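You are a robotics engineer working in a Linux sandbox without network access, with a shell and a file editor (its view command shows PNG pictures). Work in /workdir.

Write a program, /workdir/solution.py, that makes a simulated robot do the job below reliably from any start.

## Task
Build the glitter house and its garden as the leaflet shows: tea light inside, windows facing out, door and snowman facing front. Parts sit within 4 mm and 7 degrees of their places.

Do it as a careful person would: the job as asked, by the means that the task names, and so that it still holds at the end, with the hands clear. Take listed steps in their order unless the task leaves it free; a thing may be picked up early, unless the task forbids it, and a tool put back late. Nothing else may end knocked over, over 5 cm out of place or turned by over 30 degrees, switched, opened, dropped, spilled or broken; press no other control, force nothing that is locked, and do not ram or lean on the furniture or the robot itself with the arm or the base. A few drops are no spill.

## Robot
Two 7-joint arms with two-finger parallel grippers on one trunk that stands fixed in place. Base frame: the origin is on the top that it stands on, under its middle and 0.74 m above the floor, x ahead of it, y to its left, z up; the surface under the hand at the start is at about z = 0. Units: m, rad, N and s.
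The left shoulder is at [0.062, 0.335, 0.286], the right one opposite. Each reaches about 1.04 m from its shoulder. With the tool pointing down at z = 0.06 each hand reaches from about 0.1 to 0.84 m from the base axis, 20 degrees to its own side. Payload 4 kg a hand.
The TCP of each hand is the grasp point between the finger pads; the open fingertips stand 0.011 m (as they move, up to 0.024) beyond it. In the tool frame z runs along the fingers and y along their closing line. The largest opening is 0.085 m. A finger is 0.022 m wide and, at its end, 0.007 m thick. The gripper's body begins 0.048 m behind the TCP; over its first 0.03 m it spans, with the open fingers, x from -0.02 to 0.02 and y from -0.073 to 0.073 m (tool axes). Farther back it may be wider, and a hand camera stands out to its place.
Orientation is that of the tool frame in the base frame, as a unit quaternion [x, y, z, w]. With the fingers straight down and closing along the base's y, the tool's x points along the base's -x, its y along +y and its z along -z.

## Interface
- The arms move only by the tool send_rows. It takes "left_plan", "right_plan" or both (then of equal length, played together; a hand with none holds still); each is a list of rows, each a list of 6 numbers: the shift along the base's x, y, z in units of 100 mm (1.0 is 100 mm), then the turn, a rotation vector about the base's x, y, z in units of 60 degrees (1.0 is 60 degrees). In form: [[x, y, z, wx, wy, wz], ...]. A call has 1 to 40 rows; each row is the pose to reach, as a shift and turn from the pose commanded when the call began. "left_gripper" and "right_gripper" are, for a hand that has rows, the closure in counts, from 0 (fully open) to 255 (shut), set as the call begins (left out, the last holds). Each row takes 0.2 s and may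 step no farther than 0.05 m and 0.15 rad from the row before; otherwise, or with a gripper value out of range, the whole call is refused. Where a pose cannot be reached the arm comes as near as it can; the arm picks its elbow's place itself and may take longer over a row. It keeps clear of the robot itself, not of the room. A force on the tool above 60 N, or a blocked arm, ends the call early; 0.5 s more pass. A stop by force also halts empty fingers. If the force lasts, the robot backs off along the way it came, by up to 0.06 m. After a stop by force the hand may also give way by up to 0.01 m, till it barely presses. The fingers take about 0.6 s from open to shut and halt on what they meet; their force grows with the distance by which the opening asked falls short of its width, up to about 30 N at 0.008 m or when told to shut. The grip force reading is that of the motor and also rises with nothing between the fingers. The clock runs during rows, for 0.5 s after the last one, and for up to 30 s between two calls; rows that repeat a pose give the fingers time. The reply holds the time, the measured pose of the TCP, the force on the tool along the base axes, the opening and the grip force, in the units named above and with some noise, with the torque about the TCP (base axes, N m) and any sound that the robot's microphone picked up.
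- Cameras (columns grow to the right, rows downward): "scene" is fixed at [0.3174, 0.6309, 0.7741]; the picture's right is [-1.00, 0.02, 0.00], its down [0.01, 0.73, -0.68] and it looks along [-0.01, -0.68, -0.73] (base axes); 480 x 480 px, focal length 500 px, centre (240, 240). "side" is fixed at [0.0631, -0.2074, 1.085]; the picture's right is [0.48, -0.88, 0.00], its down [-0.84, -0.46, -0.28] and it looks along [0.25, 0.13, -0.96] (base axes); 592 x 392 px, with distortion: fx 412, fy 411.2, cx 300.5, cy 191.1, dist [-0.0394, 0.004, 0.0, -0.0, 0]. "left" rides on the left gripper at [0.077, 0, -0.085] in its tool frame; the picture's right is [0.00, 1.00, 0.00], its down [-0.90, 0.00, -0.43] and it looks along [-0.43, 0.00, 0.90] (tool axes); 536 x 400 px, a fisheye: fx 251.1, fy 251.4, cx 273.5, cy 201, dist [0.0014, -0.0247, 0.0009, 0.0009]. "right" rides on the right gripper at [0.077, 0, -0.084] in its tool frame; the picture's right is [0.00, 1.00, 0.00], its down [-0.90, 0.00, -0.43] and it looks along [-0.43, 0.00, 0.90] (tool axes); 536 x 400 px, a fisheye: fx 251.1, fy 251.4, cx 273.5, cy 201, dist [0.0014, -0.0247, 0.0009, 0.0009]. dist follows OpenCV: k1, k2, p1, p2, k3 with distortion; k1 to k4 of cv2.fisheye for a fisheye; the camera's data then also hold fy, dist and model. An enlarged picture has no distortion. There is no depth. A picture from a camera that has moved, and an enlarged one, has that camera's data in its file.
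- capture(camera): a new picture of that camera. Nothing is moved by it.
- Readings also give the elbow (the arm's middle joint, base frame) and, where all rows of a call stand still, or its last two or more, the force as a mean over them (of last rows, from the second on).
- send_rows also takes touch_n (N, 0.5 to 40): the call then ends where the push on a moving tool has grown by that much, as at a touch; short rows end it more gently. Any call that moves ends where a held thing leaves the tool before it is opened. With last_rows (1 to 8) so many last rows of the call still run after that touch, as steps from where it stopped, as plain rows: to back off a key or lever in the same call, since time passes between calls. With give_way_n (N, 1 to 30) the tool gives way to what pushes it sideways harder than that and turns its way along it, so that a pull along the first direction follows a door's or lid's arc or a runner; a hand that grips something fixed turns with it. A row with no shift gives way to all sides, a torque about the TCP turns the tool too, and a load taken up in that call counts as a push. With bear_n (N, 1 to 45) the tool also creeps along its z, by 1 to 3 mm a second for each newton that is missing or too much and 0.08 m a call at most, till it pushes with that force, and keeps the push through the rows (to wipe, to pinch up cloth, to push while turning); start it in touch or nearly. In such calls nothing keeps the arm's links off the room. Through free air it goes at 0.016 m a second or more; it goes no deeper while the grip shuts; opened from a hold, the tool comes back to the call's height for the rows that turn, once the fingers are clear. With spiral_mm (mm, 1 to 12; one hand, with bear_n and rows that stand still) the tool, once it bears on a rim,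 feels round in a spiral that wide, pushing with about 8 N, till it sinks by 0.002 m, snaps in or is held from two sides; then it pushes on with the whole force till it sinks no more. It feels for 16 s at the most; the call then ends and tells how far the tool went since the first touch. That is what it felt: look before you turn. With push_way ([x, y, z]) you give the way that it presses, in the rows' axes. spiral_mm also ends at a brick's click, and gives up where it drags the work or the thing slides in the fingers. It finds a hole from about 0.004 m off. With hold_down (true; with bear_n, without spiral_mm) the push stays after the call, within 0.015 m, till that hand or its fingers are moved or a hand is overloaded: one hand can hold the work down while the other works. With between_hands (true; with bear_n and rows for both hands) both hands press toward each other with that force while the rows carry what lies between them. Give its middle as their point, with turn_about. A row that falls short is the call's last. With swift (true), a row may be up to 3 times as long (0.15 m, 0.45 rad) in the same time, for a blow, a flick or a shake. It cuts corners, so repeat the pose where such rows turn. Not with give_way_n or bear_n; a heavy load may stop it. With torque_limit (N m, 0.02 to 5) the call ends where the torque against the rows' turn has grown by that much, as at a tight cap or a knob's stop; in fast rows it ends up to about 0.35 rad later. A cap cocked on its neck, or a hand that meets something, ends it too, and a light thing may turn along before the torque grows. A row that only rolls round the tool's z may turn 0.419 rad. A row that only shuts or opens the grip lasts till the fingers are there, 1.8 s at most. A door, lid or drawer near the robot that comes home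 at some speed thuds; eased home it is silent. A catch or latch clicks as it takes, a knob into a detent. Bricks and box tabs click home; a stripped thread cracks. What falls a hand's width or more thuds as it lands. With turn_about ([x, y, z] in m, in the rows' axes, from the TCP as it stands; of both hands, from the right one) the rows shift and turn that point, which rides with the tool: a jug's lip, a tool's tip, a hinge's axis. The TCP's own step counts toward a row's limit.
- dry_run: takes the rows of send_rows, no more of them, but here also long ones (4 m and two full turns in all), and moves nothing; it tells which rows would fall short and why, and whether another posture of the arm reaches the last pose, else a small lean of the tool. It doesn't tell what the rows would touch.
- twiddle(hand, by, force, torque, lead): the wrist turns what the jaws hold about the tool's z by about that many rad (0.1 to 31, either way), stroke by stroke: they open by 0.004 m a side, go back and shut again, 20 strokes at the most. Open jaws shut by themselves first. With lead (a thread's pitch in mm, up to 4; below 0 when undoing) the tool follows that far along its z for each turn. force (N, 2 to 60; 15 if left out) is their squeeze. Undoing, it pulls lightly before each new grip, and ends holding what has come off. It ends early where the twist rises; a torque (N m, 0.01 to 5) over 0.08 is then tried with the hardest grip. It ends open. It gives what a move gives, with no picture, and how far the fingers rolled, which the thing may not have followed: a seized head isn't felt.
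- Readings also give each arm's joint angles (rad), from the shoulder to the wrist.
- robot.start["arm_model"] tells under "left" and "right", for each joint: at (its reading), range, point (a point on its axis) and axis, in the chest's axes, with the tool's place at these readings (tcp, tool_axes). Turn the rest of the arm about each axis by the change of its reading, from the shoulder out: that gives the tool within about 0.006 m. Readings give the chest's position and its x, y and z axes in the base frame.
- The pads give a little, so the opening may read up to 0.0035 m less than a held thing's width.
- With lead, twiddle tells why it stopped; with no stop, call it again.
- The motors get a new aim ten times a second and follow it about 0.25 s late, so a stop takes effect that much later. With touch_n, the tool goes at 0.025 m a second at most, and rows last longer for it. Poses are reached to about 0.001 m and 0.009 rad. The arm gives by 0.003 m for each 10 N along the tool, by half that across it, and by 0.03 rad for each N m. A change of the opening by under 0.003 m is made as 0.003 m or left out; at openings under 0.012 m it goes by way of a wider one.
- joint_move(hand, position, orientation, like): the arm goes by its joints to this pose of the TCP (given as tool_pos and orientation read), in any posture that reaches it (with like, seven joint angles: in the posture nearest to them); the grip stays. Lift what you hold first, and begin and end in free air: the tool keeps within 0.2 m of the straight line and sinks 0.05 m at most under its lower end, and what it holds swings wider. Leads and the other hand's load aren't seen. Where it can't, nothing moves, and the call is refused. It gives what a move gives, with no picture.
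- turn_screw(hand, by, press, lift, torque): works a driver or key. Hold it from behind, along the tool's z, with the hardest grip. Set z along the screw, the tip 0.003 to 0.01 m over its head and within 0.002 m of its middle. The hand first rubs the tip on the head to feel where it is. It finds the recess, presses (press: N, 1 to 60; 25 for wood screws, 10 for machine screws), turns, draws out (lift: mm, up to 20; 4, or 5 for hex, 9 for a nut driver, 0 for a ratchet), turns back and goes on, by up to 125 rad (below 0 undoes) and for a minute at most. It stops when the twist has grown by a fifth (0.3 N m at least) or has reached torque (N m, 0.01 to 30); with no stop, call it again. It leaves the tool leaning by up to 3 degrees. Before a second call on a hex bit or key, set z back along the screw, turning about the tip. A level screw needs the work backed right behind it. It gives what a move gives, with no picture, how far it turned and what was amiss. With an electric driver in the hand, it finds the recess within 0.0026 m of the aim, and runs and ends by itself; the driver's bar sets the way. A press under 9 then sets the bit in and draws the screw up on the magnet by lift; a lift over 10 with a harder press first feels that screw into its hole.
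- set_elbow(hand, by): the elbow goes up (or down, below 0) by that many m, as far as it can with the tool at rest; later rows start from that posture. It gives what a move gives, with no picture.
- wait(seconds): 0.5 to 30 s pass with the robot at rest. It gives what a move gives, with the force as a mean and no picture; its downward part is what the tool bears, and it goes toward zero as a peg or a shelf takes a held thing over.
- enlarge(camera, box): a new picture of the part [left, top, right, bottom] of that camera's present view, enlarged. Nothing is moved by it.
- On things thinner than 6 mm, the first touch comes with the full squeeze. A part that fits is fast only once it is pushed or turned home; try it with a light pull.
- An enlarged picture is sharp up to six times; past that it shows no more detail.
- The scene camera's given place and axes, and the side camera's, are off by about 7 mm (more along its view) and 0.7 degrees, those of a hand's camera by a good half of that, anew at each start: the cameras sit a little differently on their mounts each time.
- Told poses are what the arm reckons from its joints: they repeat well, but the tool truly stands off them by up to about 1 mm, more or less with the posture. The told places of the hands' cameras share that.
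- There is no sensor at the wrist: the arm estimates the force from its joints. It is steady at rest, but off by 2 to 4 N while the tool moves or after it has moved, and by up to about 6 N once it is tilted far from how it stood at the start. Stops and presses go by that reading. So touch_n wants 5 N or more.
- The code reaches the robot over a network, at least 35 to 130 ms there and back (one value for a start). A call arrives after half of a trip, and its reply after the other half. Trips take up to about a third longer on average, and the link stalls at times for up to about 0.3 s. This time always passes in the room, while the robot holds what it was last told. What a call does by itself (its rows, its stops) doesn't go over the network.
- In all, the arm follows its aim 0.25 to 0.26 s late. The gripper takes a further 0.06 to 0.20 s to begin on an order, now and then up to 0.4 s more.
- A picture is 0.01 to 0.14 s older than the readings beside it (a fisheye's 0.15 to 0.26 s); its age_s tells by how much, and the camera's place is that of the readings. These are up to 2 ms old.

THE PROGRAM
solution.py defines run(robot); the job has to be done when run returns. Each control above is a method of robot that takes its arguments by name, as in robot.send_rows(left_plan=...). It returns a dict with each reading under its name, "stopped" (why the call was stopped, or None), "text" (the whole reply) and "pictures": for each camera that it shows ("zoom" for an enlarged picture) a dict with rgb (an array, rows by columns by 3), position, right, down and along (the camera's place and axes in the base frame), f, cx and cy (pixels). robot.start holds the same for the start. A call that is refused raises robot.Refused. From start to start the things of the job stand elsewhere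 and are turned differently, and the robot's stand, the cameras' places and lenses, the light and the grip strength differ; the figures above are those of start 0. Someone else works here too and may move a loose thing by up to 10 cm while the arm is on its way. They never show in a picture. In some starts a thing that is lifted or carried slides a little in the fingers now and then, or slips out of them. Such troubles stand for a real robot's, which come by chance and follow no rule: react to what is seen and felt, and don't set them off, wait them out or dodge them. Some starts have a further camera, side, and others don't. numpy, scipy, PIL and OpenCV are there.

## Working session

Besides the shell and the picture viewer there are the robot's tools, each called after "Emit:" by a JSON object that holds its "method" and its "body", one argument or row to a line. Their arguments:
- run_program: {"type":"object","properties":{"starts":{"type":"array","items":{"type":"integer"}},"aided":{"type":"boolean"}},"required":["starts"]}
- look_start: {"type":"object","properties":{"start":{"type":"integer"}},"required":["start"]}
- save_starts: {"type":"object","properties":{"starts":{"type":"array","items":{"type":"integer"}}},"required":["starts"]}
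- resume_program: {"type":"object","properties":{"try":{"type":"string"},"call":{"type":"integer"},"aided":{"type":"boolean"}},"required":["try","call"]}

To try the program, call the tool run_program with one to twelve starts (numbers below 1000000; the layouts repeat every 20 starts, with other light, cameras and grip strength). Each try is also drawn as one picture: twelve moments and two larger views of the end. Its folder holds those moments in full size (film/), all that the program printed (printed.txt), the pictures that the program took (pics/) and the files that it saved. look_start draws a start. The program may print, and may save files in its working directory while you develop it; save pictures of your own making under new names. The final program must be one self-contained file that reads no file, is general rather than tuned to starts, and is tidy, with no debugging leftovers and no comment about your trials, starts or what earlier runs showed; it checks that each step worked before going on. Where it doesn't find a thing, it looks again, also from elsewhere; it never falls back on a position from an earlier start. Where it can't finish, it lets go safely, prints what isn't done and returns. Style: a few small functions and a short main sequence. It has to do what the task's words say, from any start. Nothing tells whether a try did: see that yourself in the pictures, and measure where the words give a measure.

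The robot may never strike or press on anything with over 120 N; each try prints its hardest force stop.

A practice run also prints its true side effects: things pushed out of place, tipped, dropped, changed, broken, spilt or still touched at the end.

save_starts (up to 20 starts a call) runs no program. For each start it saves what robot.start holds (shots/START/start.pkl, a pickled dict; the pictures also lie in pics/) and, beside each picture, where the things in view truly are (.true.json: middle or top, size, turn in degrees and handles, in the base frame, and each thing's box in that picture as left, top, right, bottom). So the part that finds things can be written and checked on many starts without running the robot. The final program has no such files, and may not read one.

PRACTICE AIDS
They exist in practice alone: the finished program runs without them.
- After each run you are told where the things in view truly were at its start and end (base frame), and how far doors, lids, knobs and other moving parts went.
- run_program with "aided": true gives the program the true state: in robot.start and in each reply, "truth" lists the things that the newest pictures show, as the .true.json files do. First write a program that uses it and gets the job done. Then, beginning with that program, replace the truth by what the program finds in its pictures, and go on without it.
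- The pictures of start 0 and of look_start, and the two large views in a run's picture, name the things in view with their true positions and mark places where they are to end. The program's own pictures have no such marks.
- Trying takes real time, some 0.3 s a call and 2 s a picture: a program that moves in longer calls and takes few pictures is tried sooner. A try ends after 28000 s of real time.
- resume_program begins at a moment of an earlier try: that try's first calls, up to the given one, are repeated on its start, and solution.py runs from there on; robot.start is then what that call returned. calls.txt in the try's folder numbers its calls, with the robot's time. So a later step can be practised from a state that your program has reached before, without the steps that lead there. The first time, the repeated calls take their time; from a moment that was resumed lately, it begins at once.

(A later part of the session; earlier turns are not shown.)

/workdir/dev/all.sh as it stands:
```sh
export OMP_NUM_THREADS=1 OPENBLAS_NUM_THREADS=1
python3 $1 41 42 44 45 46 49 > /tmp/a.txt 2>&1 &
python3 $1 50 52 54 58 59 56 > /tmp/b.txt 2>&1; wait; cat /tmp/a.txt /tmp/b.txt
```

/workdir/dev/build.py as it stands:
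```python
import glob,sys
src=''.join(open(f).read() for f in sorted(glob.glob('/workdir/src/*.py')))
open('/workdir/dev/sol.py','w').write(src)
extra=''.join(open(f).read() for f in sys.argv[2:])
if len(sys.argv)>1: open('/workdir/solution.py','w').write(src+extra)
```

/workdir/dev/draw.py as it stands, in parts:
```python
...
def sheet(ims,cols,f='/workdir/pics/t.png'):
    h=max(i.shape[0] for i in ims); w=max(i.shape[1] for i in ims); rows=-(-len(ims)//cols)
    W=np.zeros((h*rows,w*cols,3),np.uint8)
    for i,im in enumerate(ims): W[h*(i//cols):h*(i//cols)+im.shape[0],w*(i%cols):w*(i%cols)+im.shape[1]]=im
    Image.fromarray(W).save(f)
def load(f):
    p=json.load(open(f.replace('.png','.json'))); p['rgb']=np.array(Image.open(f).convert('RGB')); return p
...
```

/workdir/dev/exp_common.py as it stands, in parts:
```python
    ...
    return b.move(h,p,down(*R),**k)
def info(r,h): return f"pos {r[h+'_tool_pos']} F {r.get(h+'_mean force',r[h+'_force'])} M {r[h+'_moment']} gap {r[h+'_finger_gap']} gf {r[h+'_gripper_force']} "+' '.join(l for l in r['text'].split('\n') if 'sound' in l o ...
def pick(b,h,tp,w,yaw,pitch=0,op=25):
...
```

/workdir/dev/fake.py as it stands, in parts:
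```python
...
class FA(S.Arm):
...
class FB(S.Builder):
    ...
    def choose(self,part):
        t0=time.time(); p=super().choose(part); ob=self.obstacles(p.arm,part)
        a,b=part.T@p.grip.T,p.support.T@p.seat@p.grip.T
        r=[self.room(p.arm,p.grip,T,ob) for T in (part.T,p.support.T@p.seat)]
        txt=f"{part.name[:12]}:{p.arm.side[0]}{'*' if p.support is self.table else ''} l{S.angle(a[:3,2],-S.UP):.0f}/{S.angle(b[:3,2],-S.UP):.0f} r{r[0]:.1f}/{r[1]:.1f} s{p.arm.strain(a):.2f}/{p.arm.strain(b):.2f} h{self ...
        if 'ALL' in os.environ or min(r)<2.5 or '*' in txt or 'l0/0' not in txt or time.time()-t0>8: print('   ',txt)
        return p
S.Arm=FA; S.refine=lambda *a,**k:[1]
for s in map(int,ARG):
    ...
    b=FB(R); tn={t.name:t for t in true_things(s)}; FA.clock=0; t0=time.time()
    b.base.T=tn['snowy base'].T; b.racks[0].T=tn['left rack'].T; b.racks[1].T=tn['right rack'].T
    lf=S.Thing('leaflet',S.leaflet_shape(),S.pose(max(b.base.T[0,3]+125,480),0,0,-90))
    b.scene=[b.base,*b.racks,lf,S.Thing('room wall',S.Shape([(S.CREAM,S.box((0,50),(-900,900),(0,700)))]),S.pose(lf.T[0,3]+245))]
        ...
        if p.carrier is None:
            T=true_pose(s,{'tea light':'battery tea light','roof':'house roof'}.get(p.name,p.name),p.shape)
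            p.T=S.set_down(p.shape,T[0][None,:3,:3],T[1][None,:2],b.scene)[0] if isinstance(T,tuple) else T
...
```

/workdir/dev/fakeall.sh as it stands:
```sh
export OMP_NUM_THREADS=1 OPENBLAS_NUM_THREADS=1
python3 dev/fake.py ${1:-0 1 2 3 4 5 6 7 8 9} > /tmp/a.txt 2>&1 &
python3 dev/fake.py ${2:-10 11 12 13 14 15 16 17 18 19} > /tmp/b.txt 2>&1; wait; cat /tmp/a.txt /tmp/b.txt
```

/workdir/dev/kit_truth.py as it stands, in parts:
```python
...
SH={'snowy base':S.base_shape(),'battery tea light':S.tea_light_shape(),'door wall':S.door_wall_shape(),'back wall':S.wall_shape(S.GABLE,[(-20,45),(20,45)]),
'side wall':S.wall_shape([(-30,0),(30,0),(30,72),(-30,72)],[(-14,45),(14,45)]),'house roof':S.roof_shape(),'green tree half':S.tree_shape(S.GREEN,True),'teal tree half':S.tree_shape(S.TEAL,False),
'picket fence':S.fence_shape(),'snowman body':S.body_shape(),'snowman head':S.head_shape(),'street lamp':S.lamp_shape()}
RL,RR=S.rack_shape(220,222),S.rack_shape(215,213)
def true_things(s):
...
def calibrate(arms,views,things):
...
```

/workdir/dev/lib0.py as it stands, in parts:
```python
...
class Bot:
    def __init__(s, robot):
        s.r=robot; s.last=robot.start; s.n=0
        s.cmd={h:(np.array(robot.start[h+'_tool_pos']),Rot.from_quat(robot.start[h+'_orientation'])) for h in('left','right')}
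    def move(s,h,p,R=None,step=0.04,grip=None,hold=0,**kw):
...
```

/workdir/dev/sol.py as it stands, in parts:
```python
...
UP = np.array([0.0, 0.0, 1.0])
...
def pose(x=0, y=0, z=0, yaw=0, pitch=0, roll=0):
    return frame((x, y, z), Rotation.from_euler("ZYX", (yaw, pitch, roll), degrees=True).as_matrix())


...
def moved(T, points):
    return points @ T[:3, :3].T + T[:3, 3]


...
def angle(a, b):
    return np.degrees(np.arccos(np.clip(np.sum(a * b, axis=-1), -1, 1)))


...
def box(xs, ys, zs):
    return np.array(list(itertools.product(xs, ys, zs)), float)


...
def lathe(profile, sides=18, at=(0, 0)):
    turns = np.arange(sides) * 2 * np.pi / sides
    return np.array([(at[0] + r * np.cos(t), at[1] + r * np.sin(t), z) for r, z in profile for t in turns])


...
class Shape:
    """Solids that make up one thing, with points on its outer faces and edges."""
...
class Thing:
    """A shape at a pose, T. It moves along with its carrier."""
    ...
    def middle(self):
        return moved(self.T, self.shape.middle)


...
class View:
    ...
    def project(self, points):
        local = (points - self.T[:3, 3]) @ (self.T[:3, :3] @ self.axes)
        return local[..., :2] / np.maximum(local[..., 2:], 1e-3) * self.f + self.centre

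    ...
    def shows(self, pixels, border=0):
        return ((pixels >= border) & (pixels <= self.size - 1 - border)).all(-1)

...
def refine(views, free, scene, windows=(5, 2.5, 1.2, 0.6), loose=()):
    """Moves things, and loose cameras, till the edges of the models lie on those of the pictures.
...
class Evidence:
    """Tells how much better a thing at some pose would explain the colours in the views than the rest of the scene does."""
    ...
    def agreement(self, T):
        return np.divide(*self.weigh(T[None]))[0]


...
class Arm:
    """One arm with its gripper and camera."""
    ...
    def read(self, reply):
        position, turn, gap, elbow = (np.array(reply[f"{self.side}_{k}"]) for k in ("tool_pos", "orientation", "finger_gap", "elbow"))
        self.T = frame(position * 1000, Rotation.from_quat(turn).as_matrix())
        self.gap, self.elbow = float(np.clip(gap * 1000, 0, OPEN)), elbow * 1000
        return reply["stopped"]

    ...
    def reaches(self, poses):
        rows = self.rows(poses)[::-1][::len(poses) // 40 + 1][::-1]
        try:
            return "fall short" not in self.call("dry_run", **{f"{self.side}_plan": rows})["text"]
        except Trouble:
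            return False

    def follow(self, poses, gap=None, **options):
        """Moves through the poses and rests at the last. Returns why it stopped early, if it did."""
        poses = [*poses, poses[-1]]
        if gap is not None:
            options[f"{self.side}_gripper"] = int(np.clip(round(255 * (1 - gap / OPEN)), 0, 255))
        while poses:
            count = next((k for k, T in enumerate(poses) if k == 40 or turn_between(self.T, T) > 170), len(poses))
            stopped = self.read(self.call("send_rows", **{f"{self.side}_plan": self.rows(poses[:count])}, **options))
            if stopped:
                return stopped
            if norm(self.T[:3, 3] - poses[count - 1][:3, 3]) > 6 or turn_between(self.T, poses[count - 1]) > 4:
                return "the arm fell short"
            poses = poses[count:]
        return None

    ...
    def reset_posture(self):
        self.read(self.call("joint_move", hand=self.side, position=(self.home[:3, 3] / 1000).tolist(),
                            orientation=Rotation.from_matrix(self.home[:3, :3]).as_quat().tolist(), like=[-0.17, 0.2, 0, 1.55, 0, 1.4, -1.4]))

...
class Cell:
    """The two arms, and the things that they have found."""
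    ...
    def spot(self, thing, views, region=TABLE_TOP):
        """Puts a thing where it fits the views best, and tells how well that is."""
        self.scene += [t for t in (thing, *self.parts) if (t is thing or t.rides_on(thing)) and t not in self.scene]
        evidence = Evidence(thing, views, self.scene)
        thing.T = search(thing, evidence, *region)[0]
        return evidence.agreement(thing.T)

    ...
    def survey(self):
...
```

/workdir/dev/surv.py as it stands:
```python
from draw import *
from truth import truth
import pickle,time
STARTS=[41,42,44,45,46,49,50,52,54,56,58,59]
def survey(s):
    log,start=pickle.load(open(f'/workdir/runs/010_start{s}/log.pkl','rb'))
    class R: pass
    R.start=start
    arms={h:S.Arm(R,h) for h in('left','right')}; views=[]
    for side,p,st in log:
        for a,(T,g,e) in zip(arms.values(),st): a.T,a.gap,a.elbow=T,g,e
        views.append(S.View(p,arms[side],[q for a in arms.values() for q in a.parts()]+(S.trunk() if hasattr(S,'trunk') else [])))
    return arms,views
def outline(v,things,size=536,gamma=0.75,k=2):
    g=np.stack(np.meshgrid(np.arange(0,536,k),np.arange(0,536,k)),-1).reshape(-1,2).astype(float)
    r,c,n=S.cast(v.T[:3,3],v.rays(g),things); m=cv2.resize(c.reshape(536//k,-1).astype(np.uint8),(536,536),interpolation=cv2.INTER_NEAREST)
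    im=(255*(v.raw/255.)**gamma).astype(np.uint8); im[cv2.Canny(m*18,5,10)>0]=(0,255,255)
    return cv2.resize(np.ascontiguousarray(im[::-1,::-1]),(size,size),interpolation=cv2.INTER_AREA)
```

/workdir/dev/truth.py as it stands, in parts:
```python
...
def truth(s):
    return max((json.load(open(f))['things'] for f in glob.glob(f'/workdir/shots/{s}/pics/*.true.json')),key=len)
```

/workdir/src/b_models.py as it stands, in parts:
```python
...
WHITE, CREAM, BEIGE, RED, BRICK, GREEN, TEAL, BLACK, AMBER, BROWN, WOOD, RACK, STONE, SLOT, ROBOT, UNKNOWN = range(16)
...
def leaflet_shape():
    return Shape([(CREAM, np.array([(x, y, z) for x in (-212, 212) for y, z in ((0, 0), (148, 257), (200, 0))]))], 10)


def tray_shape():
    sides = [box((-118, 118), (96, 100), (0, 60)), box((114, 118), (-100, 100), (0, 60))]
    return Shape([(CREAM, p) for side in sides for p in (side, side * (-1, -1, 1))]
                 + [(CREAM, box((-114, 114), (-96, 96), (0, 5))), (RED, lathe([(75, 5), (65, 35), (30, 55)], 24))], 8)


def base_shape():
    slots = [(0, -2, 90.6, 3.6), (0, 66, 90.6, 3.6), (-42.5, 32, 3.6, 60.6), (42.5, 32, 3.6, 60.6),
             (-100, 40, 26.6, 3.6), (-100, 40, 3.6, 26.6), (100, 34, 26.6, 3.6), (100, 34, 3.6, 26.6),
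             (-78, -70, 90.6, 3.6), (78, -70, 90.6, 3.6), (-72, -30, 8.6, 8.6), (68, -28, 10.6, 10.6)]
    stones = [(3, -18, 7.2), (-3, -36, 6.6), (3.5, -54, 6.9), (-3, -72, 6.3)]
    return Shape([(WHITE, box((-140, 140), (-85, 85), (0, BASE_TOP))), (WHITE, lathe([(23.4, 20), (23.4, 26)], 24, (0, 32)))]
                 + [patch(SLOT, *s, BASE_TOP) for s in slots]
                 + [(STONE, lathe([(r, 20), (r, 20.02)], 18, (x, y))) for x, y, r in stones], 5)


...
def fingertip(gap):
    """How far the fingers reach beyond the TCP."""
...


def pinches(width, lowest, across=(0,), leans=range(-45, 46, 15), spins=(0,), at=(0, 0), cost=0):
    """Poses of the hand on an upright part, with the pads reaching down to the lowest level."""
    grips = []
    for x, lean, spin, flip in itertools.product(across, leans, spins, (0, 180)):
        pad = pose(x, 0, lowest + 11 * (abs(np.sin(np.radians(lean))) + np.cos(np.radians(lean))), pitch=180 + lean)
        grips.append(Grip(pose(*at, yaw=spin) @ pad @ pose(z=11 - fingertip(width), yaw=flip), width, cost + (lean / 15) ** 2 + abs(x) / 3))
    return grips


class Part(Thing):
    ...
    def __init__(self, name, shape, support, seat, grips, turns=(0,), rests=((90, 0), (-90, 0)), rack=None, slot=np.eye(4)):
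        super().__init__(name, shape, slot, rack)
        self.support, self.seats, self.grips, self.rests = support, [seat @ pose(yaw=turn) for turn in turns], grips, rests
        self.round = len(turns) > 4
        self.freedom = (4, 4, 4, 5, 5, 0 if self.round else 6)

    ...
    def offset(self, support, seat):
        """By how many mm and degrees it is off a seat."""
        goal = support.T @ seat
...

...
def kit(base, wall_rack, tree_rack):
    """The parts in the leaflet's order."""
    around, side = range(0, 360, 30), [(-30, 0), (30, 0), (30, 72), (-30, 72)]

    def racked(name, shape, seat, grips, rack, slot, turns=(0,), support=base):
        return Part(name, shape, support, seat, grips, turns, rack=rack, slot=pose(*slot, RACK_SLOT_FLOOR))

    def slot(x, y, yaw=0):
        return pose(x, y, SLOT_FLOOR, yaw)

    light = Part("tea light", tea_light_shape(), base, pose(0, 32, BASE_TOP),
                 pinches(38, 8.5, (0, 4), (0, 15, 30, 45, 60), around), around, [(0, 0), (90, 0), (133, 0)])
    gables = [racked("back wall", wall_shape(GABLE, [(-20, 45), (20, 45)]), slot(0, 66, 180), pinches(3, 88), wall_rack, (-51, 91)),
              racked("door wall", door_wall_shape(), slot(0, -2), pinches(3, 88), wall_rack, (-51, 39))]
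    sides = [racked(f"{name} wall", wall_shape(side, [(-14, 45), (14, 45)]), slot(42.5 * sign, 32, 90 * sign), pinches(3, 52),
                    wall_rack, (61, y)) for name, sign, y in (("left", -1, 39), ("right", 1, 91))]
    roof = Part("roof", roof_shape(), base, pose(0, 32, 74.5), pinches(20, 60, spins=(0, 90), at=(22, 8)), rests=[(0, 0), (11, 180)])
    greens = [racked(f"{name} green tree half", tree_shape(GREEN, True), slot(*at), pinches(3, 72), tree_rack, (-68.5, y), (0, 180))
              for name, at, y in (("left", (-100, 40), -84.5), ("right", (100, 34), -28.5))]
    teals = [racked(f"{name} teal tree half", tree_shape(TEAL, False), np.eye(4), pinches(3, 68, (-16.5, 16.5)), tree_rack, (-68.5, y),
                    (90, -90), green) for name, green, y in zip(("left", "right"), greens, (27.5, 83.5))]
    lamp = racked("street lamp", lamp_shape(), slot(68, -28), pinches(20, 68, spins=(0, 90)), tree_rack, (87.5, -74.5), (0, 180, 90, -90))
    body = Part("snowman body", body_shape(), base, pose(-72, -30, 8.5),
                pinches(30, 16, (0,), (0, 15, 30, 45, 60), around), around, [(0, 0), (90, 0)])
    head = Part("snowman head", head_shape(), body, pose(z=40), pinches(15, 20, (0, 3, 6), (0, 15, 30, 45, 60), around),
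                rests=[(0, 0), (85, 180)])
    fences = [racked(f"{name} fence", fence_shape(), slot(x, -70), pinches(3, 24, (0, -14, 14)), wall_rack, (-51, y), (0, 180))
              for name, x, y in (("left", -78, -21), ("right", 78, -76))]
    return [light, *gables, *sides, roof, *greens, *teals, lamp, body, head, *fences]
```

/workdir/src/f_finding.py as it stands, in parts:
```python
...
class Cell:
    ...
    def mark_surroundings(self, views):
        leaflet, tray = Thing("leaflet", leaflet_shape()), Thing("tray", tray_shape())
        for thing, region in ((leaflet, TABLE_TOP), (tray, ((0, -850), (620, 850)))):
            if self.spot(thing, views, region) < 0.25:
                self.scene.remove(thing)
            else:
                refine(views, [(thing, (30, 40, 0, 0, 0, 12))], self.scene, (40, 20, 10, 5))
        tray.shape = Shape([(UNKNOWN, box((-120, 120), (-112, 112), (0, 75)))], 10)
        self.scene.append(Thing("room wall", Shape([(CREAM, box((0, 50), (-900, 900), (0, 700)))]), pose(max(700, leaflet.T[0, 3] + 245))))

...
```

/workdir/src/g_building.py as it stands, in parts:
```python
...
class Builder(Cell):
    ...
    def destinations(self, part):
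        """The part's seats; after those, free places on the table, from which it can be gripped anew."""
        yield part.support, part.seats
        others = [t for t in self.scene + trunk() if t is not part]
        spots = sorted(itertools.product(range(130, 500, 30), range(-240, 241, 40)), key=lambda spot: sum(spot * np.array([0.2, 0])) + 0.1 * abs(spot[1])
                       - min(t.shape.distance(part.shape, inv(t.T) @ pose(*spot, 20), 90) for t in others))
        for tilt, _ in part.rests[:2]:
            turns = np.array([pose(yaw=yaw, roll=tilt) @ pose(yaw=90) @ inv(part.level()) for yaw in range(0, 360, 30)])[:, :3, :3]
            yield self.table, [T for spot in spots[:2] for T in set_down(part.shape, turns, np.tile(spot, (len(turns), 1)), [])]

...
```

```bash
cd /workdir && sed -i 's/self.room(p.arm,p.grip,T,ob)/self.room(p.arm,p.grip.width,T@p.grip.T,ob)/' dev/fake.py && timeout 570 bash dev/fakeall.sh | grep -v "fence:. l15/15\|lamp:. l15/15"
```

```text
0 tour 14
    tea light:l l15/15 r8.0/2.5 s0.61/0.58 h11 t4
    roof:r l11/0 r8.0/8.0 s0.58/0.47 h14 t0
    left green t:l l15/15 r8.0/8.0 s0.41/0.45 h20 t0
    right green :l l15/15 r8.0/8.0 s0.46/0.38 h20 t0
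    snowman body:r l45/45 r7.5/4.5 s0.67/0.59 h17 t1
    snowman head:r l40/45 r4.0/6.7 s0.76/0.60 h14 t1
    left fence:l l30/30 r8.0/4.9 s0.69/0.79 h20 t1
    right fence:l l30/30 r8.0/8.0 s0.81/0.79 h20 t1
   clock 937 cpu 27
1 tour 14
    door wall:l l15/15 r8.0/8.0 s0.74/0.62 h20 t0
    roof:r l11/0 r8.0/8.0 s0.66/0.44 h14 t0
    right green :l l15/15 r8.0/8.0 s0.37/0.31 h20 t0
    street lamp:r l45/45 r8.0/6.0 s0.61/0.92 h20 t0
    snowman body:r l45/45 r8.0/4.5 s0.67/0.49 h17 t2
    snowman head:r* l37/45 r5.0/8.0 s0.73/0.71 h5 t2
    left fence:r l30/30 r8.0/4.9 s0.15/0.99 h20 t1
    right fence:r* l30/60 r8.0/8.0 s0.11/0.72 h8 t2
    right fence:r* l60/60 r8.0/8.0 s0.72/0.72 h8 t2
    right fence:r* l60/60 r8.0/8.0 s0.72/0.72 h8 t2
    right fence:r* l60/60 r8.0/8.0 s0.72/0.72 h8 t2
    right fence:r* l60/60 r8.0/8.0 s0.72/0.72 h8 t2
    right fence:r* l60/60 r8.0/8.0 s0.72/0.72 h8 t2
   TROUBLE the right fence could not be put in its place
   clock 1272 cpu 45
2 tour 14
    roof:r l10/0 r8.0/8.0 s0.52/0.48 h14 t0
    right green :r l15/15 r8.0/8.0 s0.72/0.47 h20 t0
    street lamp:r l45/45 r8.0/6.0 s0.65/0.81 h20 t1
    snowman body:r l15/15 r8.0/4.5 s0.46/0.58 h17 t1
    snowman head:r* l22/60 r6.1/8.0 s0.75/0.76 h5 t2
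    snowman head:l l15/15 r8.0/7.8 s0.65/0.47 h14 t1
    left fence:r l30/30 r8.0/4.9 s0.44/0.99 h20 t1
    right fence:l l30/30 r8.0/8.0 s0.79/0.80 h20 t1
   clock 964 cpu 36
3 tour 14
    tea light:l l15/15 r8.0/2.5 s0.60/0.60 h11 t4
    right green :r l15/15 r8.0/8.0 s0.66/0.50 h20 t0
    street lamp:r l30/30 r8.0/5.1 s0.81/0.79 h20 t1
   clock 962 cpu 28
4 tour 14
    tea light:l l15/15 r8.0/2.5 s0.64/0.47 h14 t4
    roof:r l11/0 r8.0/8.0 s0.44/0.48 h14 t0
    right green :r l15/15 r8.0/8.0 s0.58/0.48 h20 t0
    snowman head:l* l52/30 r5.0/8.0 s0.63/0.52 h5 t9
    left fence:r l30/30 r8.0/4.9 s0.98/0.72 h20 t1
   clock 1015 cpu 51
5 tour 14
    tea light:l l15/15 r8.0/2.5 s0.69/0.55 h11 t4
    roof:r l11/0 r8.0/8.0 s0.45/0.49 h14 t0
    right green :r l15/15 r8.0/8.0 s0.66/0.51 h20 t0
   TROUBLE no way to grip the snowman body
   clock 715 cpu 24
6 tour 14
    roof:r l10/0 r8.0/8.0 s0.55/0.47 h14 t0
    right green :r l15/15 r8.0/8.0 s0.68/0.49 h20 t0
    snowman body:r l15/15 r8.0/4.5 s0.73/0.51 h17 t1
    snowman head:r l15/15 r7.6/8.0 s0.38/0.52 h14 t1
    left fence:r l30/30 r8.0/4.9 s1.00/0.75 h20 t1
    right fence:l l30/30 r8.0/8.0 s0.89/0.74 h20 t1
   clock 936 cpu 29
7 tour 14
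    right green :r l15/15 r8.0/8.0 s0.66/0.49 h20 t0
    snowman body:r l15/15 r8.0/4.5 s0.65/0.50 h17 t1
    snowman head:r l45/45 r8.0/8.0 s0.56/0.64 h14 t1
    left fence:r l30/30 r8.0/4.9 s0.96/0.76 h20 t1
    right fence:l l45/45 r8.0/8.0 s0.81/0.89 h20 t1
   clock 945 cpu 30
8 tour 14
    tea light:l l30/30 r8.0/2.5 s0.65/0.57 h11 t4
    roof:r l4/15 r8.0/8.0 s0.58/0.68 h14 t0
    right green :r l15/15 r8.0/8.0 s0.57/0.52 h20 t0
    left fence:r l30/30 r8.0/4.9 s0.61/1.00 h20 t1
    right fence:l l30/30 r8.0/8.0 s0.71/0.75 h20 t0
   clock 937 cpu 32
9 tour 14
    roof:r l10/0 r8.0/8.0 s0.44/0.45 h14 t0
    left green t:l l15/15 r8.0/8.0 s0.61/0.53 h20 t0
    right green :l l15/15 r8.0/8.0 s0.70/0.34 h20 t0
    street lamp:r l45/45 r8.0/6.0 s0.63/0.79 h20 t1
    snowman body:r l30/30 r8.0/4.5 s0.57/0.43 h17 t1
    right fence:r l45/45 r8.0/8.0 s0.37/0.94 h20 t1
   clock 921 cpu 26
10 tour 14
    tea light:l l46/45 r7.2/2.5 s0.63/0.60 h11 t2
    roof:r l11/0 r8.0/8.0 s0.67/0.46 h14 t0
    right green :r l15/15 r8.0/8.0 s0.66/0.46 h20 t0
    snowman body:r l45/45 r8.0/4.5 s0.56/0.56 h17 t1
    snowman head:l* l40/45 r4.0/8.0 s0.61/0.51 h5 t3
    left fence:r l30/30 r8.0/8.0 s0.95/0.72 h20 t1
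    right fence:l l30/30 r8.0/8.0 s0.94/0.79 h20 t1
   clock 1007 cpu 29
11 tour 14
    tea light:l l30/30 r8.0/2.5 s0.68/0.53 h11 t3
    door wall:l l15/15 r8.0/8.0 s0.64/0.52 h20 t0
    snowman body:r l45/45 r8.0/2.4 s0.68/0.69 h47 t1
    snowman head:r l15/15 r8.0/8.0 s0.74/0.59 h17 t1
    left fence:r l30/30 r8.0/4.9 s0.85/0.98 h20 t2
    right fence:l l30/30 r8.0/8.0 s0.53/0.68 h20 t0
   clock 945 cpu 26
12 tour 14
    tea light:l l15/15 r8.0/2.5 s0.65/0.55 h14 t4
    right green :r l15/15 r8.0/8.0 s0.66/0.49 h20 t0
    snowman body:r l45/45 r8.0/4.5 s0.79/0.67 h17 t1
    snowman head:l l15/15 r8.0/8.0 s0.62/0.76 h14 t1
    left fence:l l45/45 r8.0/6.9 s0.61/0.94 h20 t1
    right fence:l l30/30 r8.0/8.0 s0.94/0.69 h20 t1
   clock 933 cpu 33
13 tour 14
    door wall:l l15/15 r8.0/8.0 s0.77/0.48 h20 t0
    roof:r l15/15 r8.0/8.0 s0.57/0.60 h14 t0
    snowman head:r l30/30 r8.0/8.0 s0.48/0.49 h17 t0
    left fence:r l45/45 r8.0/6.9 s1.00/0.89 h20 t1
    right fence:r* l30/60 r8.0/8.0 s0.26/0.74 h8 t2
    right fence:l l60/30 r8.0/8.0 s0.75/0.78 h20 t2
   clock 998 cpu 33
14 tour 14
    door wall:l l15/15 r8.0/8.0 s0.64/0.62 h20 t0
    roof:r l13/0 r8.0/8.0 s0.54/0.48 h14 t0
    left green t:l l15/15 r8.0/8.0 s0.55/0.70 h20 t0
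    right green :l l15/15 r8.0/8.0 s0.62/0.29 h20 t0
    snowman body:r l15/15 r8.0/4.5 s0.49/0.51 h17 t1
    snowman head:r* l45/45 r8.0/8.0 s0.81/0.63 h5 t2
    left fence:r l30/30 r8.0/8.0 s0.99/0.61 h20 t1
    right fence:r* l45/45 r8.0/8.0 s0.46/0.85 h5 t3
    right fence:r* l45/45 r8.0/8.0 s0.85/0.85 h5 t2
    right fence:r* l45/45 r8.0/8.0 s0.85/0.85 h5 t2
    right fence:r* l45/45 r8.0/8.0 s0.85/0.85 h5 t2
    right fence:r* l45/45 r8.0/8.0 s0.85/0.85 h5 t2
    right fence:r* l45/45 r8.0/8.0 s0.85/0.85 h5 t2
   TROUBLE the right fence could not be put in its place
   clock 1268 cpu 46
15 tour 14
    tea light:l l15/15 r8.0/2.5 s0.63/0.44 h11 t4
    roof:r l11/0 r8.0/8.0 s0.45/0.52 h14 t0
    right green :r l15/15 r8.0/8.0 s0.53/0.53 h20 t0
    snowman head:r l15/15 r7.7/8.0 s0.80/0.65 h14 t1
    left fence:r l30/30 r8.0/4.9 s0.95/0.78 h20 t1
    right fence:r l30/30 r8.0/8.0 s0.49/0.87 h20 t1
   clock 969 cpu 32
16 tour 14
    tea light:r l15/15 r8.0/2.5 s0.71/0.55 h11 t2
    back wall:l l15/15 r8.0/8.0 s0.57/0.49 h20 t0
    left wall:r* l45/45 r8.0/1.0 s0.18/0.74 h71 t2
    left wall:r* l45/45 r1.0/1.0 s0.74/0.74 h71 t1
    left wall:r* l45/45 r1.0/1.0 s0.74/0.74 h71 t1
    left wall:r* l45/45 r1.0/1.0 s0.74/0.74 h71 t1
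    left wall:r* l45/45 r1.0/1.0 s0.74/0.74 h71 t1
    left wall:r* l45/45 r1.0/1.0 s0.74/0.74 h71 t1
   TROUBLE the left wall could not be put in its place
   clock 664 cpu 18
17 tour 14
   TROUBLE no way to grip the tea light
   clock 152 cpu 4
18 tour 14
   TROUBLE no way to grip the tea light
   clock 151 cpu 4
19 tour 14
    back wall:l l15/15 r8.0/8.0 s0.77/0.56 h20 t0
    door wall:r l15/15 r8.0/8.0 s0.70/0.72 h20 t0
    roof:r l32/30 r8.0/8.0 s0.63/0.74 h14 t0
    left green t:l l15/15 r8.0/8.0 s0.29/0.68 h20 t0
    street lamp:r l30/30 r8.0/1.1 s0.91/0.49 h20 t1
    snowman body:r l15/15 r8.0/4.5 s0.50/0.41 h17 t2
    snowman head:r l30/30 r8.0/7.1 s0.86/0.52 h14 t3
    left fence:r* l30/60 r8.0/8.0 s0.22/0.71 h26 t2
    left fence:r* l60/60 r8.0/8.0 s0.71/0.71 h26 t2
    left fence:r* l60/60 r8.0/8.0 s0.71/0.71 h26 t2
    left fence:r* l60/60 r8.0/8.0 s0.71/0.71 h26 t2
    left fence:r* l60/60 r8.0/8.0 s0.71/0.71 h26 t2
    left fence:r* l60/60 r8.0/8.0 s0.71/0.71 h26 t2
   TROUBLE the left fence could not be put in its place
   clock 1164 cpu 41
```

```bash
cd /workdir && ls runs/007_start18/pics runs/007_start30/pics shots/17/pics | tr '\n' ' '; python3 - <<'EOF'
import sys; sys.path.insert(0,'dev')
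from draw import *
import glob,json
ims=[]
for s in (10,17,18):
    for cam in ('scene','left','side'):
        f=glob.glob(f'shots/{s}/pics/*{cam}.png')
        if not f: continue
        t=[t for t in json.load(open(f[0].replace('.png','.true.json')))['things'] if 'tea' in t['name'] and 'light' in t['name']]
        if not t: continue
        b=t[0]['box']; im=np.array(Image.open(f[0]).convert('RGB')); print(s,cam,t[0])
        c=((b[0]+b[2])/2,(b[1]+b[3])/2); ims.append(cv2.resize(cv2.getRectSubPix(im,(90,90),c),(360,360),interpolation=cv2.INTER_CUBIC))
sheet(ims,4)
EOF
```

```text
runs/007_start18/pics: 000_left.json 000_left.png 000_right.json 000_right.png 000_scene.json 000_scene.png 000_side.json 000_side.png 005_right.json 005_right.png 009_right.json 009_right.png 011_right.json 011_right.png 013_right.json 013_right.png 017_left.json 017_left.png 019_left.json 019_left.png 023_left.json 023_left.png 027_zoom.json 027_zoom.png 030_zoom.json 030_zoom.png 032_zoom.json 032_zoom.png 035_zoom.json 035_zoom.png 039_zoom.json 039_zoom.png 041_zoom.json 041_zoom.png 045_zoom.json 045_zoom.png 048_zoom.json 048_zoom.png 050_zoom.json 050_zoom.png 053_zoom.json 053_zoom.png 057_zoom.json 057_zoom.png 059_zoom.json 059_zoom.png  runs/007_start30/pics: 000_left.json 000_left.png 000_right.json 000_right.png 000_scene.json 000_scene.png 000_side.json 000_side.png 005_right.json 005_right.png 009_right.json 009_right.png 011_right.json 011_right.png 013_right.json 013_right.png 017_left.json 017_left.png 019_left.json 019_left.png 023_left.json 023_left.png 027_zoom.json 027_zoom.png 030_zoom.json 030_zoom.png 032_zoom.json 032_zoom.png 035_zoom.json 035_zoom.png 039_zoom.json 039_zoom.png 041_zoom.json 041_zoom.png 045_zoom.json 045_zoom.png 048_zoom.json 048_zoom.png 050_zoom.json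 050_zoom.png 053_zoom.json 053_zoom.png 057_zoom.json 057_zoom.png 059_zoom.json 059_zoom.png  shots/17/pics: 000_left.json 000_left.png 000_left.true.json 000_right.json 000_right.png 000_right.true.json 000_scene.json 000_scene.png 000_scene.true.json 000_side.json 000_side.png 000_side.true.json Traceback (most recent call last):
  File "<stdin>", line 11, in <module>
KeyError: 'box'
```

View /workdir/pics/t.png

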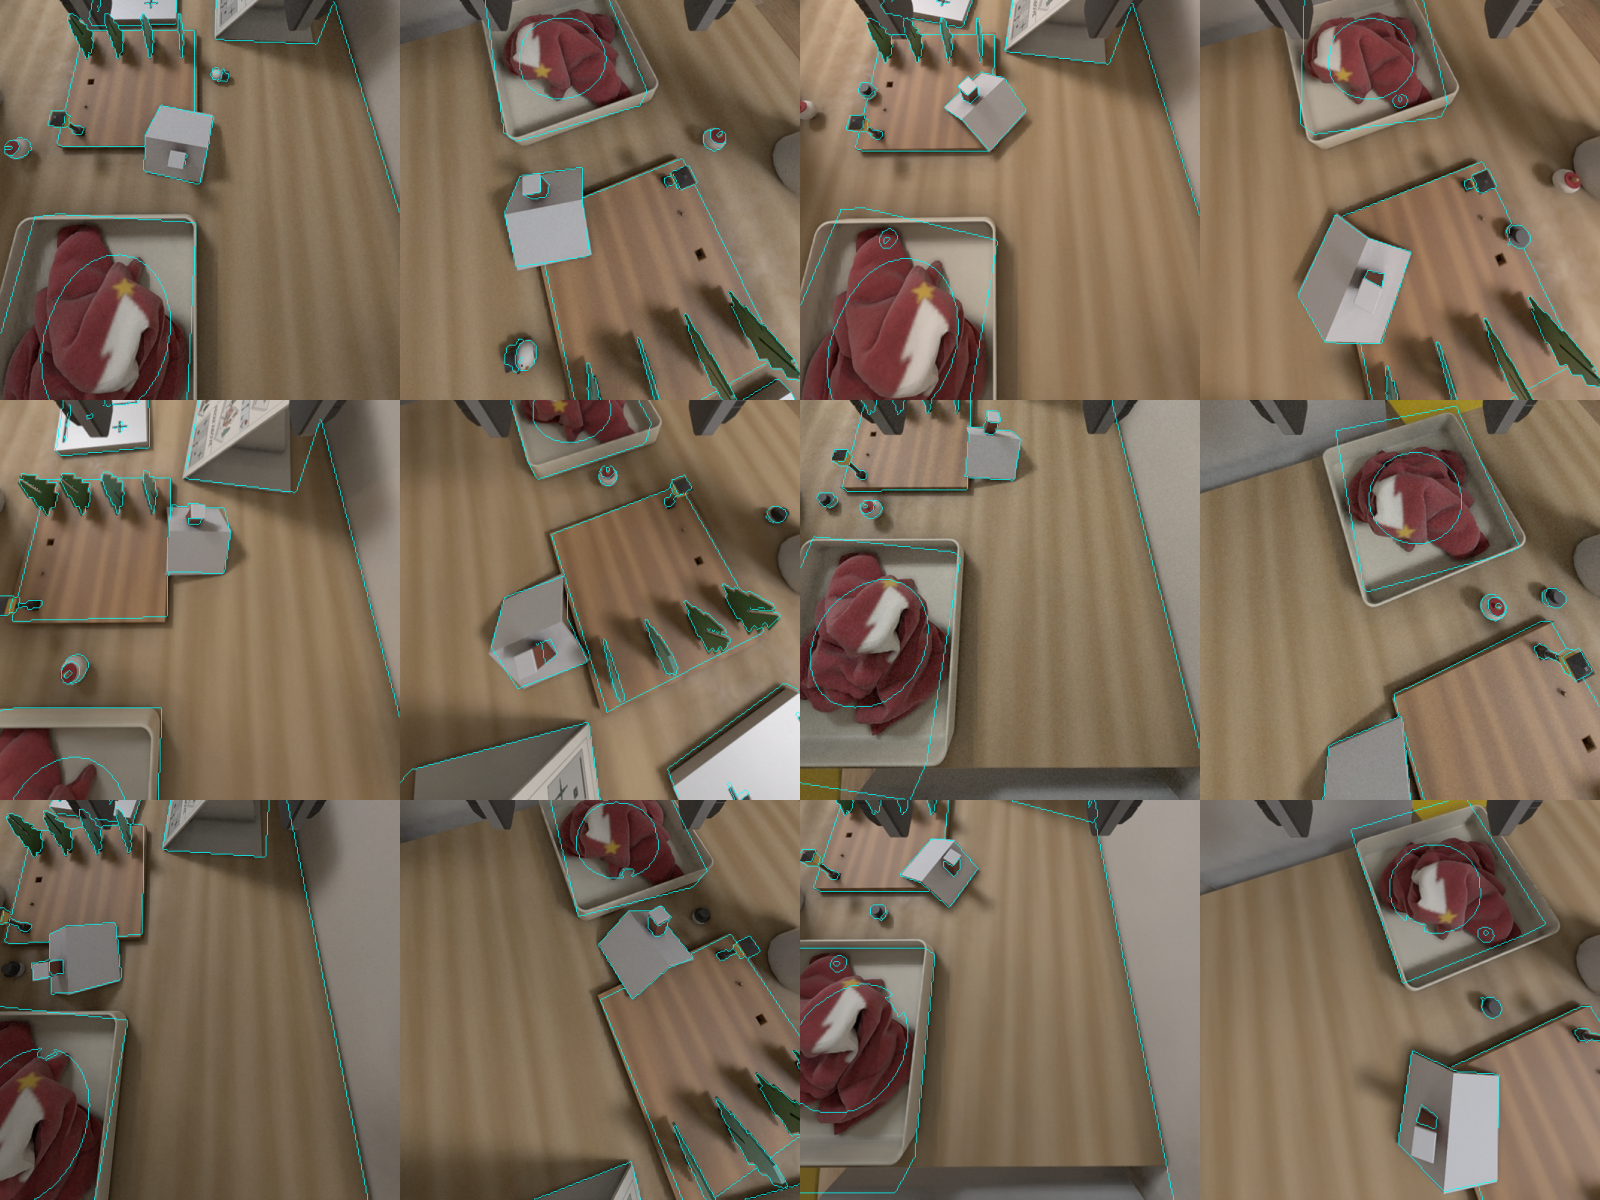

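```bash
cd /workdir && python3 - <<'EOF'
p='/workdir/src/b_models.py'; s=open(p).read()
s=s.replace('pinches(3, 24, (0, -14, 14))','pinches(3, 24, (0, -14, 14, -27, 27, -36, 36))')
s=s.replace('''pinches(3, 52),
''','''pinches(3, 52, (0, -7, 7)),
''')
s=s.replace('abs(x) / 3','abs(x) / 6')
s=s.replace('''    return [light, *gables''','''    for fence in fences:
        fence.spare_slots = [gable.local for gable in gables]
    return [light, *gables''')
s=s.replace('''        self.round = len(turns) > 4
''','''        self.round, self.spare_slots = len(turns) > 4, []
''')
open(p,'w').write(s)
p='/workdir/src/g_building.py'; s=open(p).read()
s=s.replace('''        yield part.support, part.seats
''','''        yield part.support, part.seats
        if part.spare_slots:
            yield self.racks[0], [slot @ pose(yaw=turn) for slot in part.spare_slots for turn in (0, 180)]
        if part.rests[0][0]:
            return
''')
open(p,'w').write(s)
EOF
python3 dev/build.py; cat > dev/t_tray.py <<'EOF'
from kit_truth import *
def tray(w,d,h):
    sides=[S.box((-w,w),(d-3,d),(0,h)),S.box((w-3,w),(-d,d),(0,h))]
    return S.Shape([(S.CREAM,p) for side in sides for p in (side,side*(-1,-1,1))]+[(S.CREAM,S.box((3-w,w-3),(3-d,d-3),(0,4))),(S.RED,S.lathe([(80,4),(70,35),(30,55)],24))],8)
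class R: pass
for s in map(int,sys.argv[1:]):
    arms,views=survey(s); R.start=pickle.load(open(f'/workdir/runs/010_start{s}/log.pkl','rb'))[1]
    c=S.Cell(R); c.arms=list(arms.values()); c.calibrate(views)
    lf=S.Thing('leaflet',S.leaflet_shape()); c.spot(lf,views); S.refine(views,[(lf,(30,40,0,0,0,12))],c.scene,(40,20,10,5))
    out=f'{s} leaflet {vec(lf.T)[[0,1,5]].round()} corr {[vec(a.correction) for a in c.arms]}'
    if s in (50,54,58,59):
      t=S.Thing('tray',S.tray_shape()); c.spot(t,views,((0,-850),(620,850))); T0=t.T; res=[]
      vs=[v for v in views if v.shows(v.project(t.middle()),-100)]
      for w in (100,108,116):
        for d in (105,112,120):
            for h in (45,60,75):
                t.shape=tray(w,d,h); t.T=S.pose(*T0[:2,3],0,-90); sh=S.refine(vs,[(t,(30,30,0,0,0,3))],c.scene,(20,10,5,3))[0]; res.append((round(sh,2),w,d,h,vec(t.T)[[0,1,5]].round().tolist()))
      out+=str(sorted(res)[-3:])
    print(out,flush=True)
EOF
bash dev/all.sh dev/t_tray.py
```

```text
41 leaflet [452. -10. -91.] corr [array([-1.57,  1.69,  0.19,  0.18,  0.15,  0.48]), array([ 3.33, -0.  , -3.02, -0.44, -0.11,  0.44])]
42 leaflet [488.  26. -91.] corr [array([ 2.36, -3.33, -1.06, -0.15, -0.27, -0.02]), array([-4.91,  1.32, -1.68,  0.24,  0.54, -0.46])]
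44 leaflet [487.   9. -91.] corr [array([-2.59,  0.65,  3.75,  0.52,  0.25,  0.18]), array([ 1.1 , -0.79,  3.79, -0.27,  0.27,  0.01])]
45 leaflet [489.  17. -90.] corr [array([ 2.96, -1.2 , -0.36, -0.2 , -0.14, -0.5 ]), array([-4.91,  2.98,  4.95,  0.05,  0.21,  0.44])]
46 leaflet [491.   6. -87.] corr [array([ 0.04,  1.57, -2.07,  0.18, -0.12, -0.1 ]), array([ 2.05,  2.4 , -3.85,  0.19,  0.5 , -0.18])]
49 leaflet [499. -96. -90.] corr [array([  5.86,   2.8 , -13.7 ,   0.78,   0.29,  -1.05]), array([ 0.65, -0.69, -5.57,  0.08,  0.25, -0.32])]
50 leaflet [497.  14. -94.] corr [array([ 0.4 ,  2.53, -3.63,  0.31,  0.29,  0.94]), array([ 3.11,  1.86, -0.9 ,  0.34, -0.04,  0.39])][(np.float64(0.38), 116, 120, 75, [325.0, -635.0, -90.0]), (np.float64(0.39), 108, 120, 45, [325.0, -631.0, -90.0]), (np.float64(0.41), 116, 120, 60, [325.0, -634.0, -90.0])]
52 leaflet [498.  -8. -99.] corr [array([ 5.9 ,  0.6 , -9.72, -0.01, -0.2 ,  0.57]), array([-0.76,  0.18, -3.22, -0.  , -0.01,  0.61])]
54 leaflet [451. -67. -99.] corr [array([-2.1 , -2.81,  3.65,  0.09, -0.  , -0.3 ]), array([-1.5 , -0.55, -0.89, -0.82,  0.44, -0.05])][(np.float64(0.48), 108, 112, 60, [286.0, -708.0, -90.0]), (np.float64(0.48), 108, 120, 45, [280.0, -708.0, -90.0]), (np.float64(0.49), 116, 120, 45, [280.0, -716.0, -90.0])]
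58 leaflet [448. 148. -95.] corr [array([-2.61,  1.29, -4.17, -0.14, -0.05, -0.01]), array([ 0.09, -3.39, -0.95, -0.43,  0.2 ,  0.4 ])][(np.float64(0.35), 100, 120, 60, [274.0, -536.0, -90.0]), (np.float64(0.36), 108, 112, 45, [281.0, -540.0, -89.0]), (np.float64(0.37), 100, 112, 45, [280.0, -538.0, -90.0])]
59 leaflet [398. -12. -95.] corr [array([ 4.  , -2.16, -4.51, -0.25,  0.31,  0.12]), array([ 6.57, -2.6 , -6.45, -0.21,  0.06,  0.03])][(np.float64(0.48), 108, 120, 45, [226.0, -609.0, -90.0]), (np.float64(0.48), 116, 105, 45, [222.0, -617.0, -90.0]), (np.float64(0.51), 116, 120, 45, [225.0, -617.0, -90.0])]
56 leaflet [401. 148. -97.] corr [array([ 1.63,  1.1 , -3.3 ,  0.07, -0.27, -0.45]), array([-1.56, -0.71, -1.45, -0.44,  0.33,  0.15])]
```

```bash
cd /workdir && python3 - <<'EOF'
p='/workdir/src/b_models.py'; s=open(p).read()
a=s.index('def tray_shape'); b=s.index('def base_shape')
s=s[:a]+'''def tray_shape():
    sides = [box((-116, 116), (117, 120), (0, 56)), box((113, 116), (-120, 120), (0, 56))]
    return Shape([(CREAM, p) for side in sides for p in (side, side * (-1, -1, 1))]
                 + [(CREAM, box((-113, 113), (-117, 117), (0, 4))), (RED, lathe([(80, 4), (70, 35), (30, 55)], 24))], 8)


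'''+s[b:]
open(p,'w').write(s)
p='/workdir/src/f_finding.py'; s=open(p).read()
s=s.replace("box((-120, 120), (-112, 112), (0, 75))","box((-118, 118), (-122, 122), (0, 70))")
open(p,'w').write(s)
p='/workdir/dev/fake.py'; s=open(p).read()
s=s.replace("S.pose(max(b.base.T[0,3]+125,480),0,0,-90))","S.pose(*LF.get(s,(max(b.base.T[0,3]+125,[t for t in true_things(s) if t.name=='door wall'][0].T[0,3]+122),b.base.T[1,3]+15,-90))[:2],0,-90))")
s=s.replace("S.Arm=FA;","LF={1:(452,-10),2:(488,26),4:(487,9),5:(489,17),6:(491,6),9:(499,-96),10:(497,14),12:(498,-8),14:(451,-67),18:(448,148),19:(398,-12),16:(401,148)}\nS.Arm=FA;")
open(p,'w').write(s)
EOF
cat > dev/hook.py <<'EOF'


# ---- development hook: logs only
import pickle, sys, time, traceback
LOG, SNAPS, STATE = open('log.txt', 'w'), [], {'t': 0, 'n': 0, 'truth': {}, 'cell': None}
NAMES = {'tea light': 'battery tea light', 'roof': 'house roof', 'base': 'snowy base', 'left wall': 'side wall', 'right wall': 'side wall', 'left fence': 'picket fence', 'right fence': 'picket fence'}
def note(*a): print(f"{STATE['n']:4d} {STATE['t']:6.1f}", *a, file=LOG, flush=True)
def v6(T): return np.round(np.r_[T[:3, 3], Rotation.from_matrix(T[:3, :3]).as_rotvec(degrees=True)], 1).tolist()
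def true_off(t):
    name = NAMES.get(t.name, t.name.replace('left ', '').replace('right ', ''))
    c = [q for q in STATE['truth'] if q['name'] == name]
    if not c: return ''
    m = moved(t.T, t.shape.middle * ((0, 0, 1) if 'head' in name else 1)); q = min(c, key=lambda q: norm(np.array(q['centre']) * 1000 - m))
    return f"true{np.round(np.array(q['centre']) * 1000 - m, 1).tolist()} y{q['yaw']}/{np.degrees(np.arctan2(t.T[1, 0], t.T[0, 0])):.0f} t{q['tilt']}/{angle(t.T[:3, 2], UP):.1f}"
_call = Arm.call
def call(self, control, **k):
    try: r = _call(self, control, **k)
    except Trouble as e: note('REFUSED', str(e)[:200]); raise
    STATE['n'] += 1; STATE['t'] = r.get('t', STATE['t'])
    if control == 'enlarge': STATE['truth'] = r.get('truth', {})
    if control == 'dry_run' and 'fall short' in r['text']: note('  dry:', r['text'][:170])
    if control in ('send_rows', 'joint_move'):
        s = self.side; snd = [l for l in r['text'].split('\n') if 'sound' in l or 'hear' in l]
        if r['stopped'] or snd or 'touch_n' in k or k.get(s + '_gripper') == 255 or control == 'joint_move':
            note(' ', control, s, 'gap', round(r[s + '_finger_gap'] * 1000, 1), 'F', r[s + '_force'], 'z', round(r[s + '_tool_pos'][2] * 1000, 1), r['stopped'] or '', snd or '')
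    return r
Arm.call = call
def snap(label, views, free, scene, windows, loose):
    things = list(scene) + [t for t, _ in free if t not in scene]
    vs = [dict(jpg=cv2.imencode('.jpg', v.raw, [1, 96, cv2.IMWRITE_JPEG_SAMPLING_FACTOR, cv2.IMWRITE_JPEG_SAMPLING_FACTOR_444])[1], told=v.told, T=v.T, axes=v.axes, f=v.f, centre=v.centre, side=v.arm.side, white=v.arm.white, state=v.state) for v in views]
    SNAPS.append(dict(label=label, n=STATE['n'], views=vs, things=[(t.name, t.T, t.carrier.name if isinstance(t.carrier, Thing) else None) for t in things],
                      free=[(t.name, s) for t, s in free], windows=windows, loose=[([views.index(v) for v in g], s) for g, s in loose]))
_view = Cell.view
def view(self, *a):
    v = _view(self, *a); v.state = [(b.T, b.gap, b.elbow) for b in self.arms]; STATE['cell'] = self; return v
Cell.view = view
_refine = refine
def refine(views, free, scene, windows=(5, 2.5, 1.2, 0.6), loose=()):
    label = sys._getframe(1).f_code.co_name; before = [t.T for t, _ in free]; cams = [g[0].T for g, _ in loose]
    new = not (SNAPS and STATE.get('last') is views)
    if new and (len(views) < 5 or label == 'calibrate'): snap(label, views, free, scene, windows, loose)
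    STATE['last'] = views
    out = _refine(views, free, scene, windows, loose)
    note(f'  #{len(SNAPS) - 1}', label, ' | '.join(f"{t.name} {s:.2f} d{v6(inv(b) @ t.T)} {true_off(t) if t is free[-1][0] else ''}" for (t, _), b, s in zip(free, before, out)), *[f'cam{v6(inv(c) @ g[0].T)}' for c, (g, _) in zip(cams, loose)])
    return out
def logged(cls, name, text):
    old = getattr(cls, name)
    def new(self, *a, **k):
        try: r = old(self, *a, **k)
        except Trouble as e: note(name, 'RAISED', type(e).__name__, getattr(e.args[0], 'name', e.args[0])); raise
        note(name, text(self, r, *a)); return r
    setattr(cls, name, new)
logged(Cell, 'spot', lambda s, r, t, *a: f'{t.name} {r:.2f} {v6(t.T)}')
logged(Cell, 'examine', lambda s, r, t: f'{t.name} {r[1]} col {Evidence(t, r[0], s.scene).agreement(t.T):.2f} {v6(t.T)} {true_off(t)}')
logged(Builder, 'choose', lambda s, p, t: f"{t.name} {p.arm.side} on {p.support.name} lean {angle((t.T @ p.grip.T)[:3, 2], -UP):.0f}/{angle((p.support.T @ p.seat @ p.grip.T)[:3, 2], -UP):.0f} grip {np.round(moved(p.grip.T, UP * (fingertip(p.grip.width) - 11))).tolist()}")
logged(Builder, 'pick', lambda s, r, t, p: t.name)
logged(Builder, 'place', lambda s, r, t, p: t.name)
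logged(Builder, 'install', lambda s, r, t: f'{t.name} DONE off {np.round(min(t.offset(t.support, q) for q in t.seats), 1).tolist()}')
_run = run
def run(robot):
    t0 = time.time()
    try: _run(robot)
    except Exception: note(traceback.format_exc()); print(traceback.format_exc()[-400:])
    finally:
        pickle.dump(SNAPS, open('snaps.pkl', 'wb')); note('END real', round(time.time() - t0), 'cpu', round(time.process_time()))
EOF
python3 dev/build.py x dev/hook.py; df -h /workdir | tail -1; timeout 570 bash dev/fakeall.sh "1 5 13" "14 16 19" | grep -v "fence:. l15/15\|lamp:. l15/15"
```

```text
/dev/vda        252G  2.0G   80G   3% /
1 tour 14
    door wall:l l15/15 r8.0/8.0 s0.74/0.62 h20 t0
    roof:r l11/0 r8.0/8.0 s0.66/0.44 h14 t0
    right green :l l15/15 r8.0/8.0 s0.37/0.31 h20 t0
    street lamp:r l45/45 r8.0/6.0 s0.61/0.92 h20 t0
    snowman body:r l45/45 r8.0/4.5 s0.67/0.49 h17 t2
    snowman head:r* l22/60 r6.0/8.0 s0.54/0.87 h5 t1
    snowman head:l l15/15 r8.0/7.9 s0.49/0.66 h14 t1
   clock 997 cpu 31
5 tour 14
    tea light:l l15/15 r8.0/2.5 s0.69/0.55 h11 t4
    roof:r l11/0 r8.0/8.0 s0.45/0.49 h14 t0
    right green :r l15/15 r8.0/8.0 s0.66/0.51 h20 t0
   TROUBLE no way to grip the snowman body
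   clock 715 cpu 24
13 tour 14
    door wall:l l15/15 r8.0/8.0 s0.77/0.48 h20 t0
    roof:r l15/15 r8.0/8.0 s0.57/0.60 h14 t0
    snowman head:r l30/30 r8.0/8.0 s0.48/0.49 h17 t0
   clock 937 cpu 31
14 tour 14
    door wall:l l15/15 r8.0/8.0 s0.64/0.62 h20 t0
    roof:r l13/0 r8.0/8.0 s0.54/0.48 h14 t0
    left green t:l l15/15 r8.0/8.0 s0.55/0.70 h20 t0
    right green :l l15/15 r8.0/8.0 s0.62/0.29 h20 t0
    snowman body:r l15/15 r8.0/4.5 s0.49/0.51 h17 t1
    snowman head:r* l45/45 r8.0/8.0 s0.78/0.64 h5 t2
   clock 1032 cpu 31
16 tour 14
    tea light:r l15/15 r8.0/2.5 s0.71/0.55 h11 t2
    back wall:l l15/15 r8.0/8.0 s0.57/0.49 h20 t0
    left wall:r l15/15 r8.0/6.6 s0.69/0.49 h86 t0
    roof:r l4/15 r8.0/8.0 s0.58/0.59 h14 t0
    left green t:l l15/15 r8.0/8.0 s0.61/0.62 h20 t0
    right green :r l15/15 r8.0/8.0 s0.62/0.51 h20 t0
    snowman body:r l45/45 r4.4/2.4 s0.87/0.52 h47 t3
    snowman head:r l15/15 r8.0/7.6 s0.92/0.61 h14 t1
    left fence:l l30/30 r8.0/8.0 s0.74/0.44 h20 t1
   TROUBLE the left fence could not be put in its place
   clock 1172 cpu 32
19 tour 14
    back wall:l l15/15 r8.0/8.0 s0.77/0.56 h20 t0
    door wall:r l15/15 r8.0/8.0 s0.70/0.72 h20 t0
    right wall:l l15/15 r8.0/6.6 s0.67/0.51 h86 t0
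    roof:r l32/30 r8.0/8.0 s0.63/0.74 h14 t0
    left green t:l l15/15 r8.0/8.0 s0.29/0.68 h20 t0
    street lamp:r l30/30 r8.0/1.1 s0.91/0.49 h20 t1
    snowman body:r l15/15 r8.0/4.5 s0.50/0.41 h17 t2
    snowman head:r l30/30 r8.0/7.1 s0.86/0.52 h14 t2
    right fence:r l30/30 r7.6/8.0 s0.08/0.27 h17 t0
   clock 985 cpu 28
```

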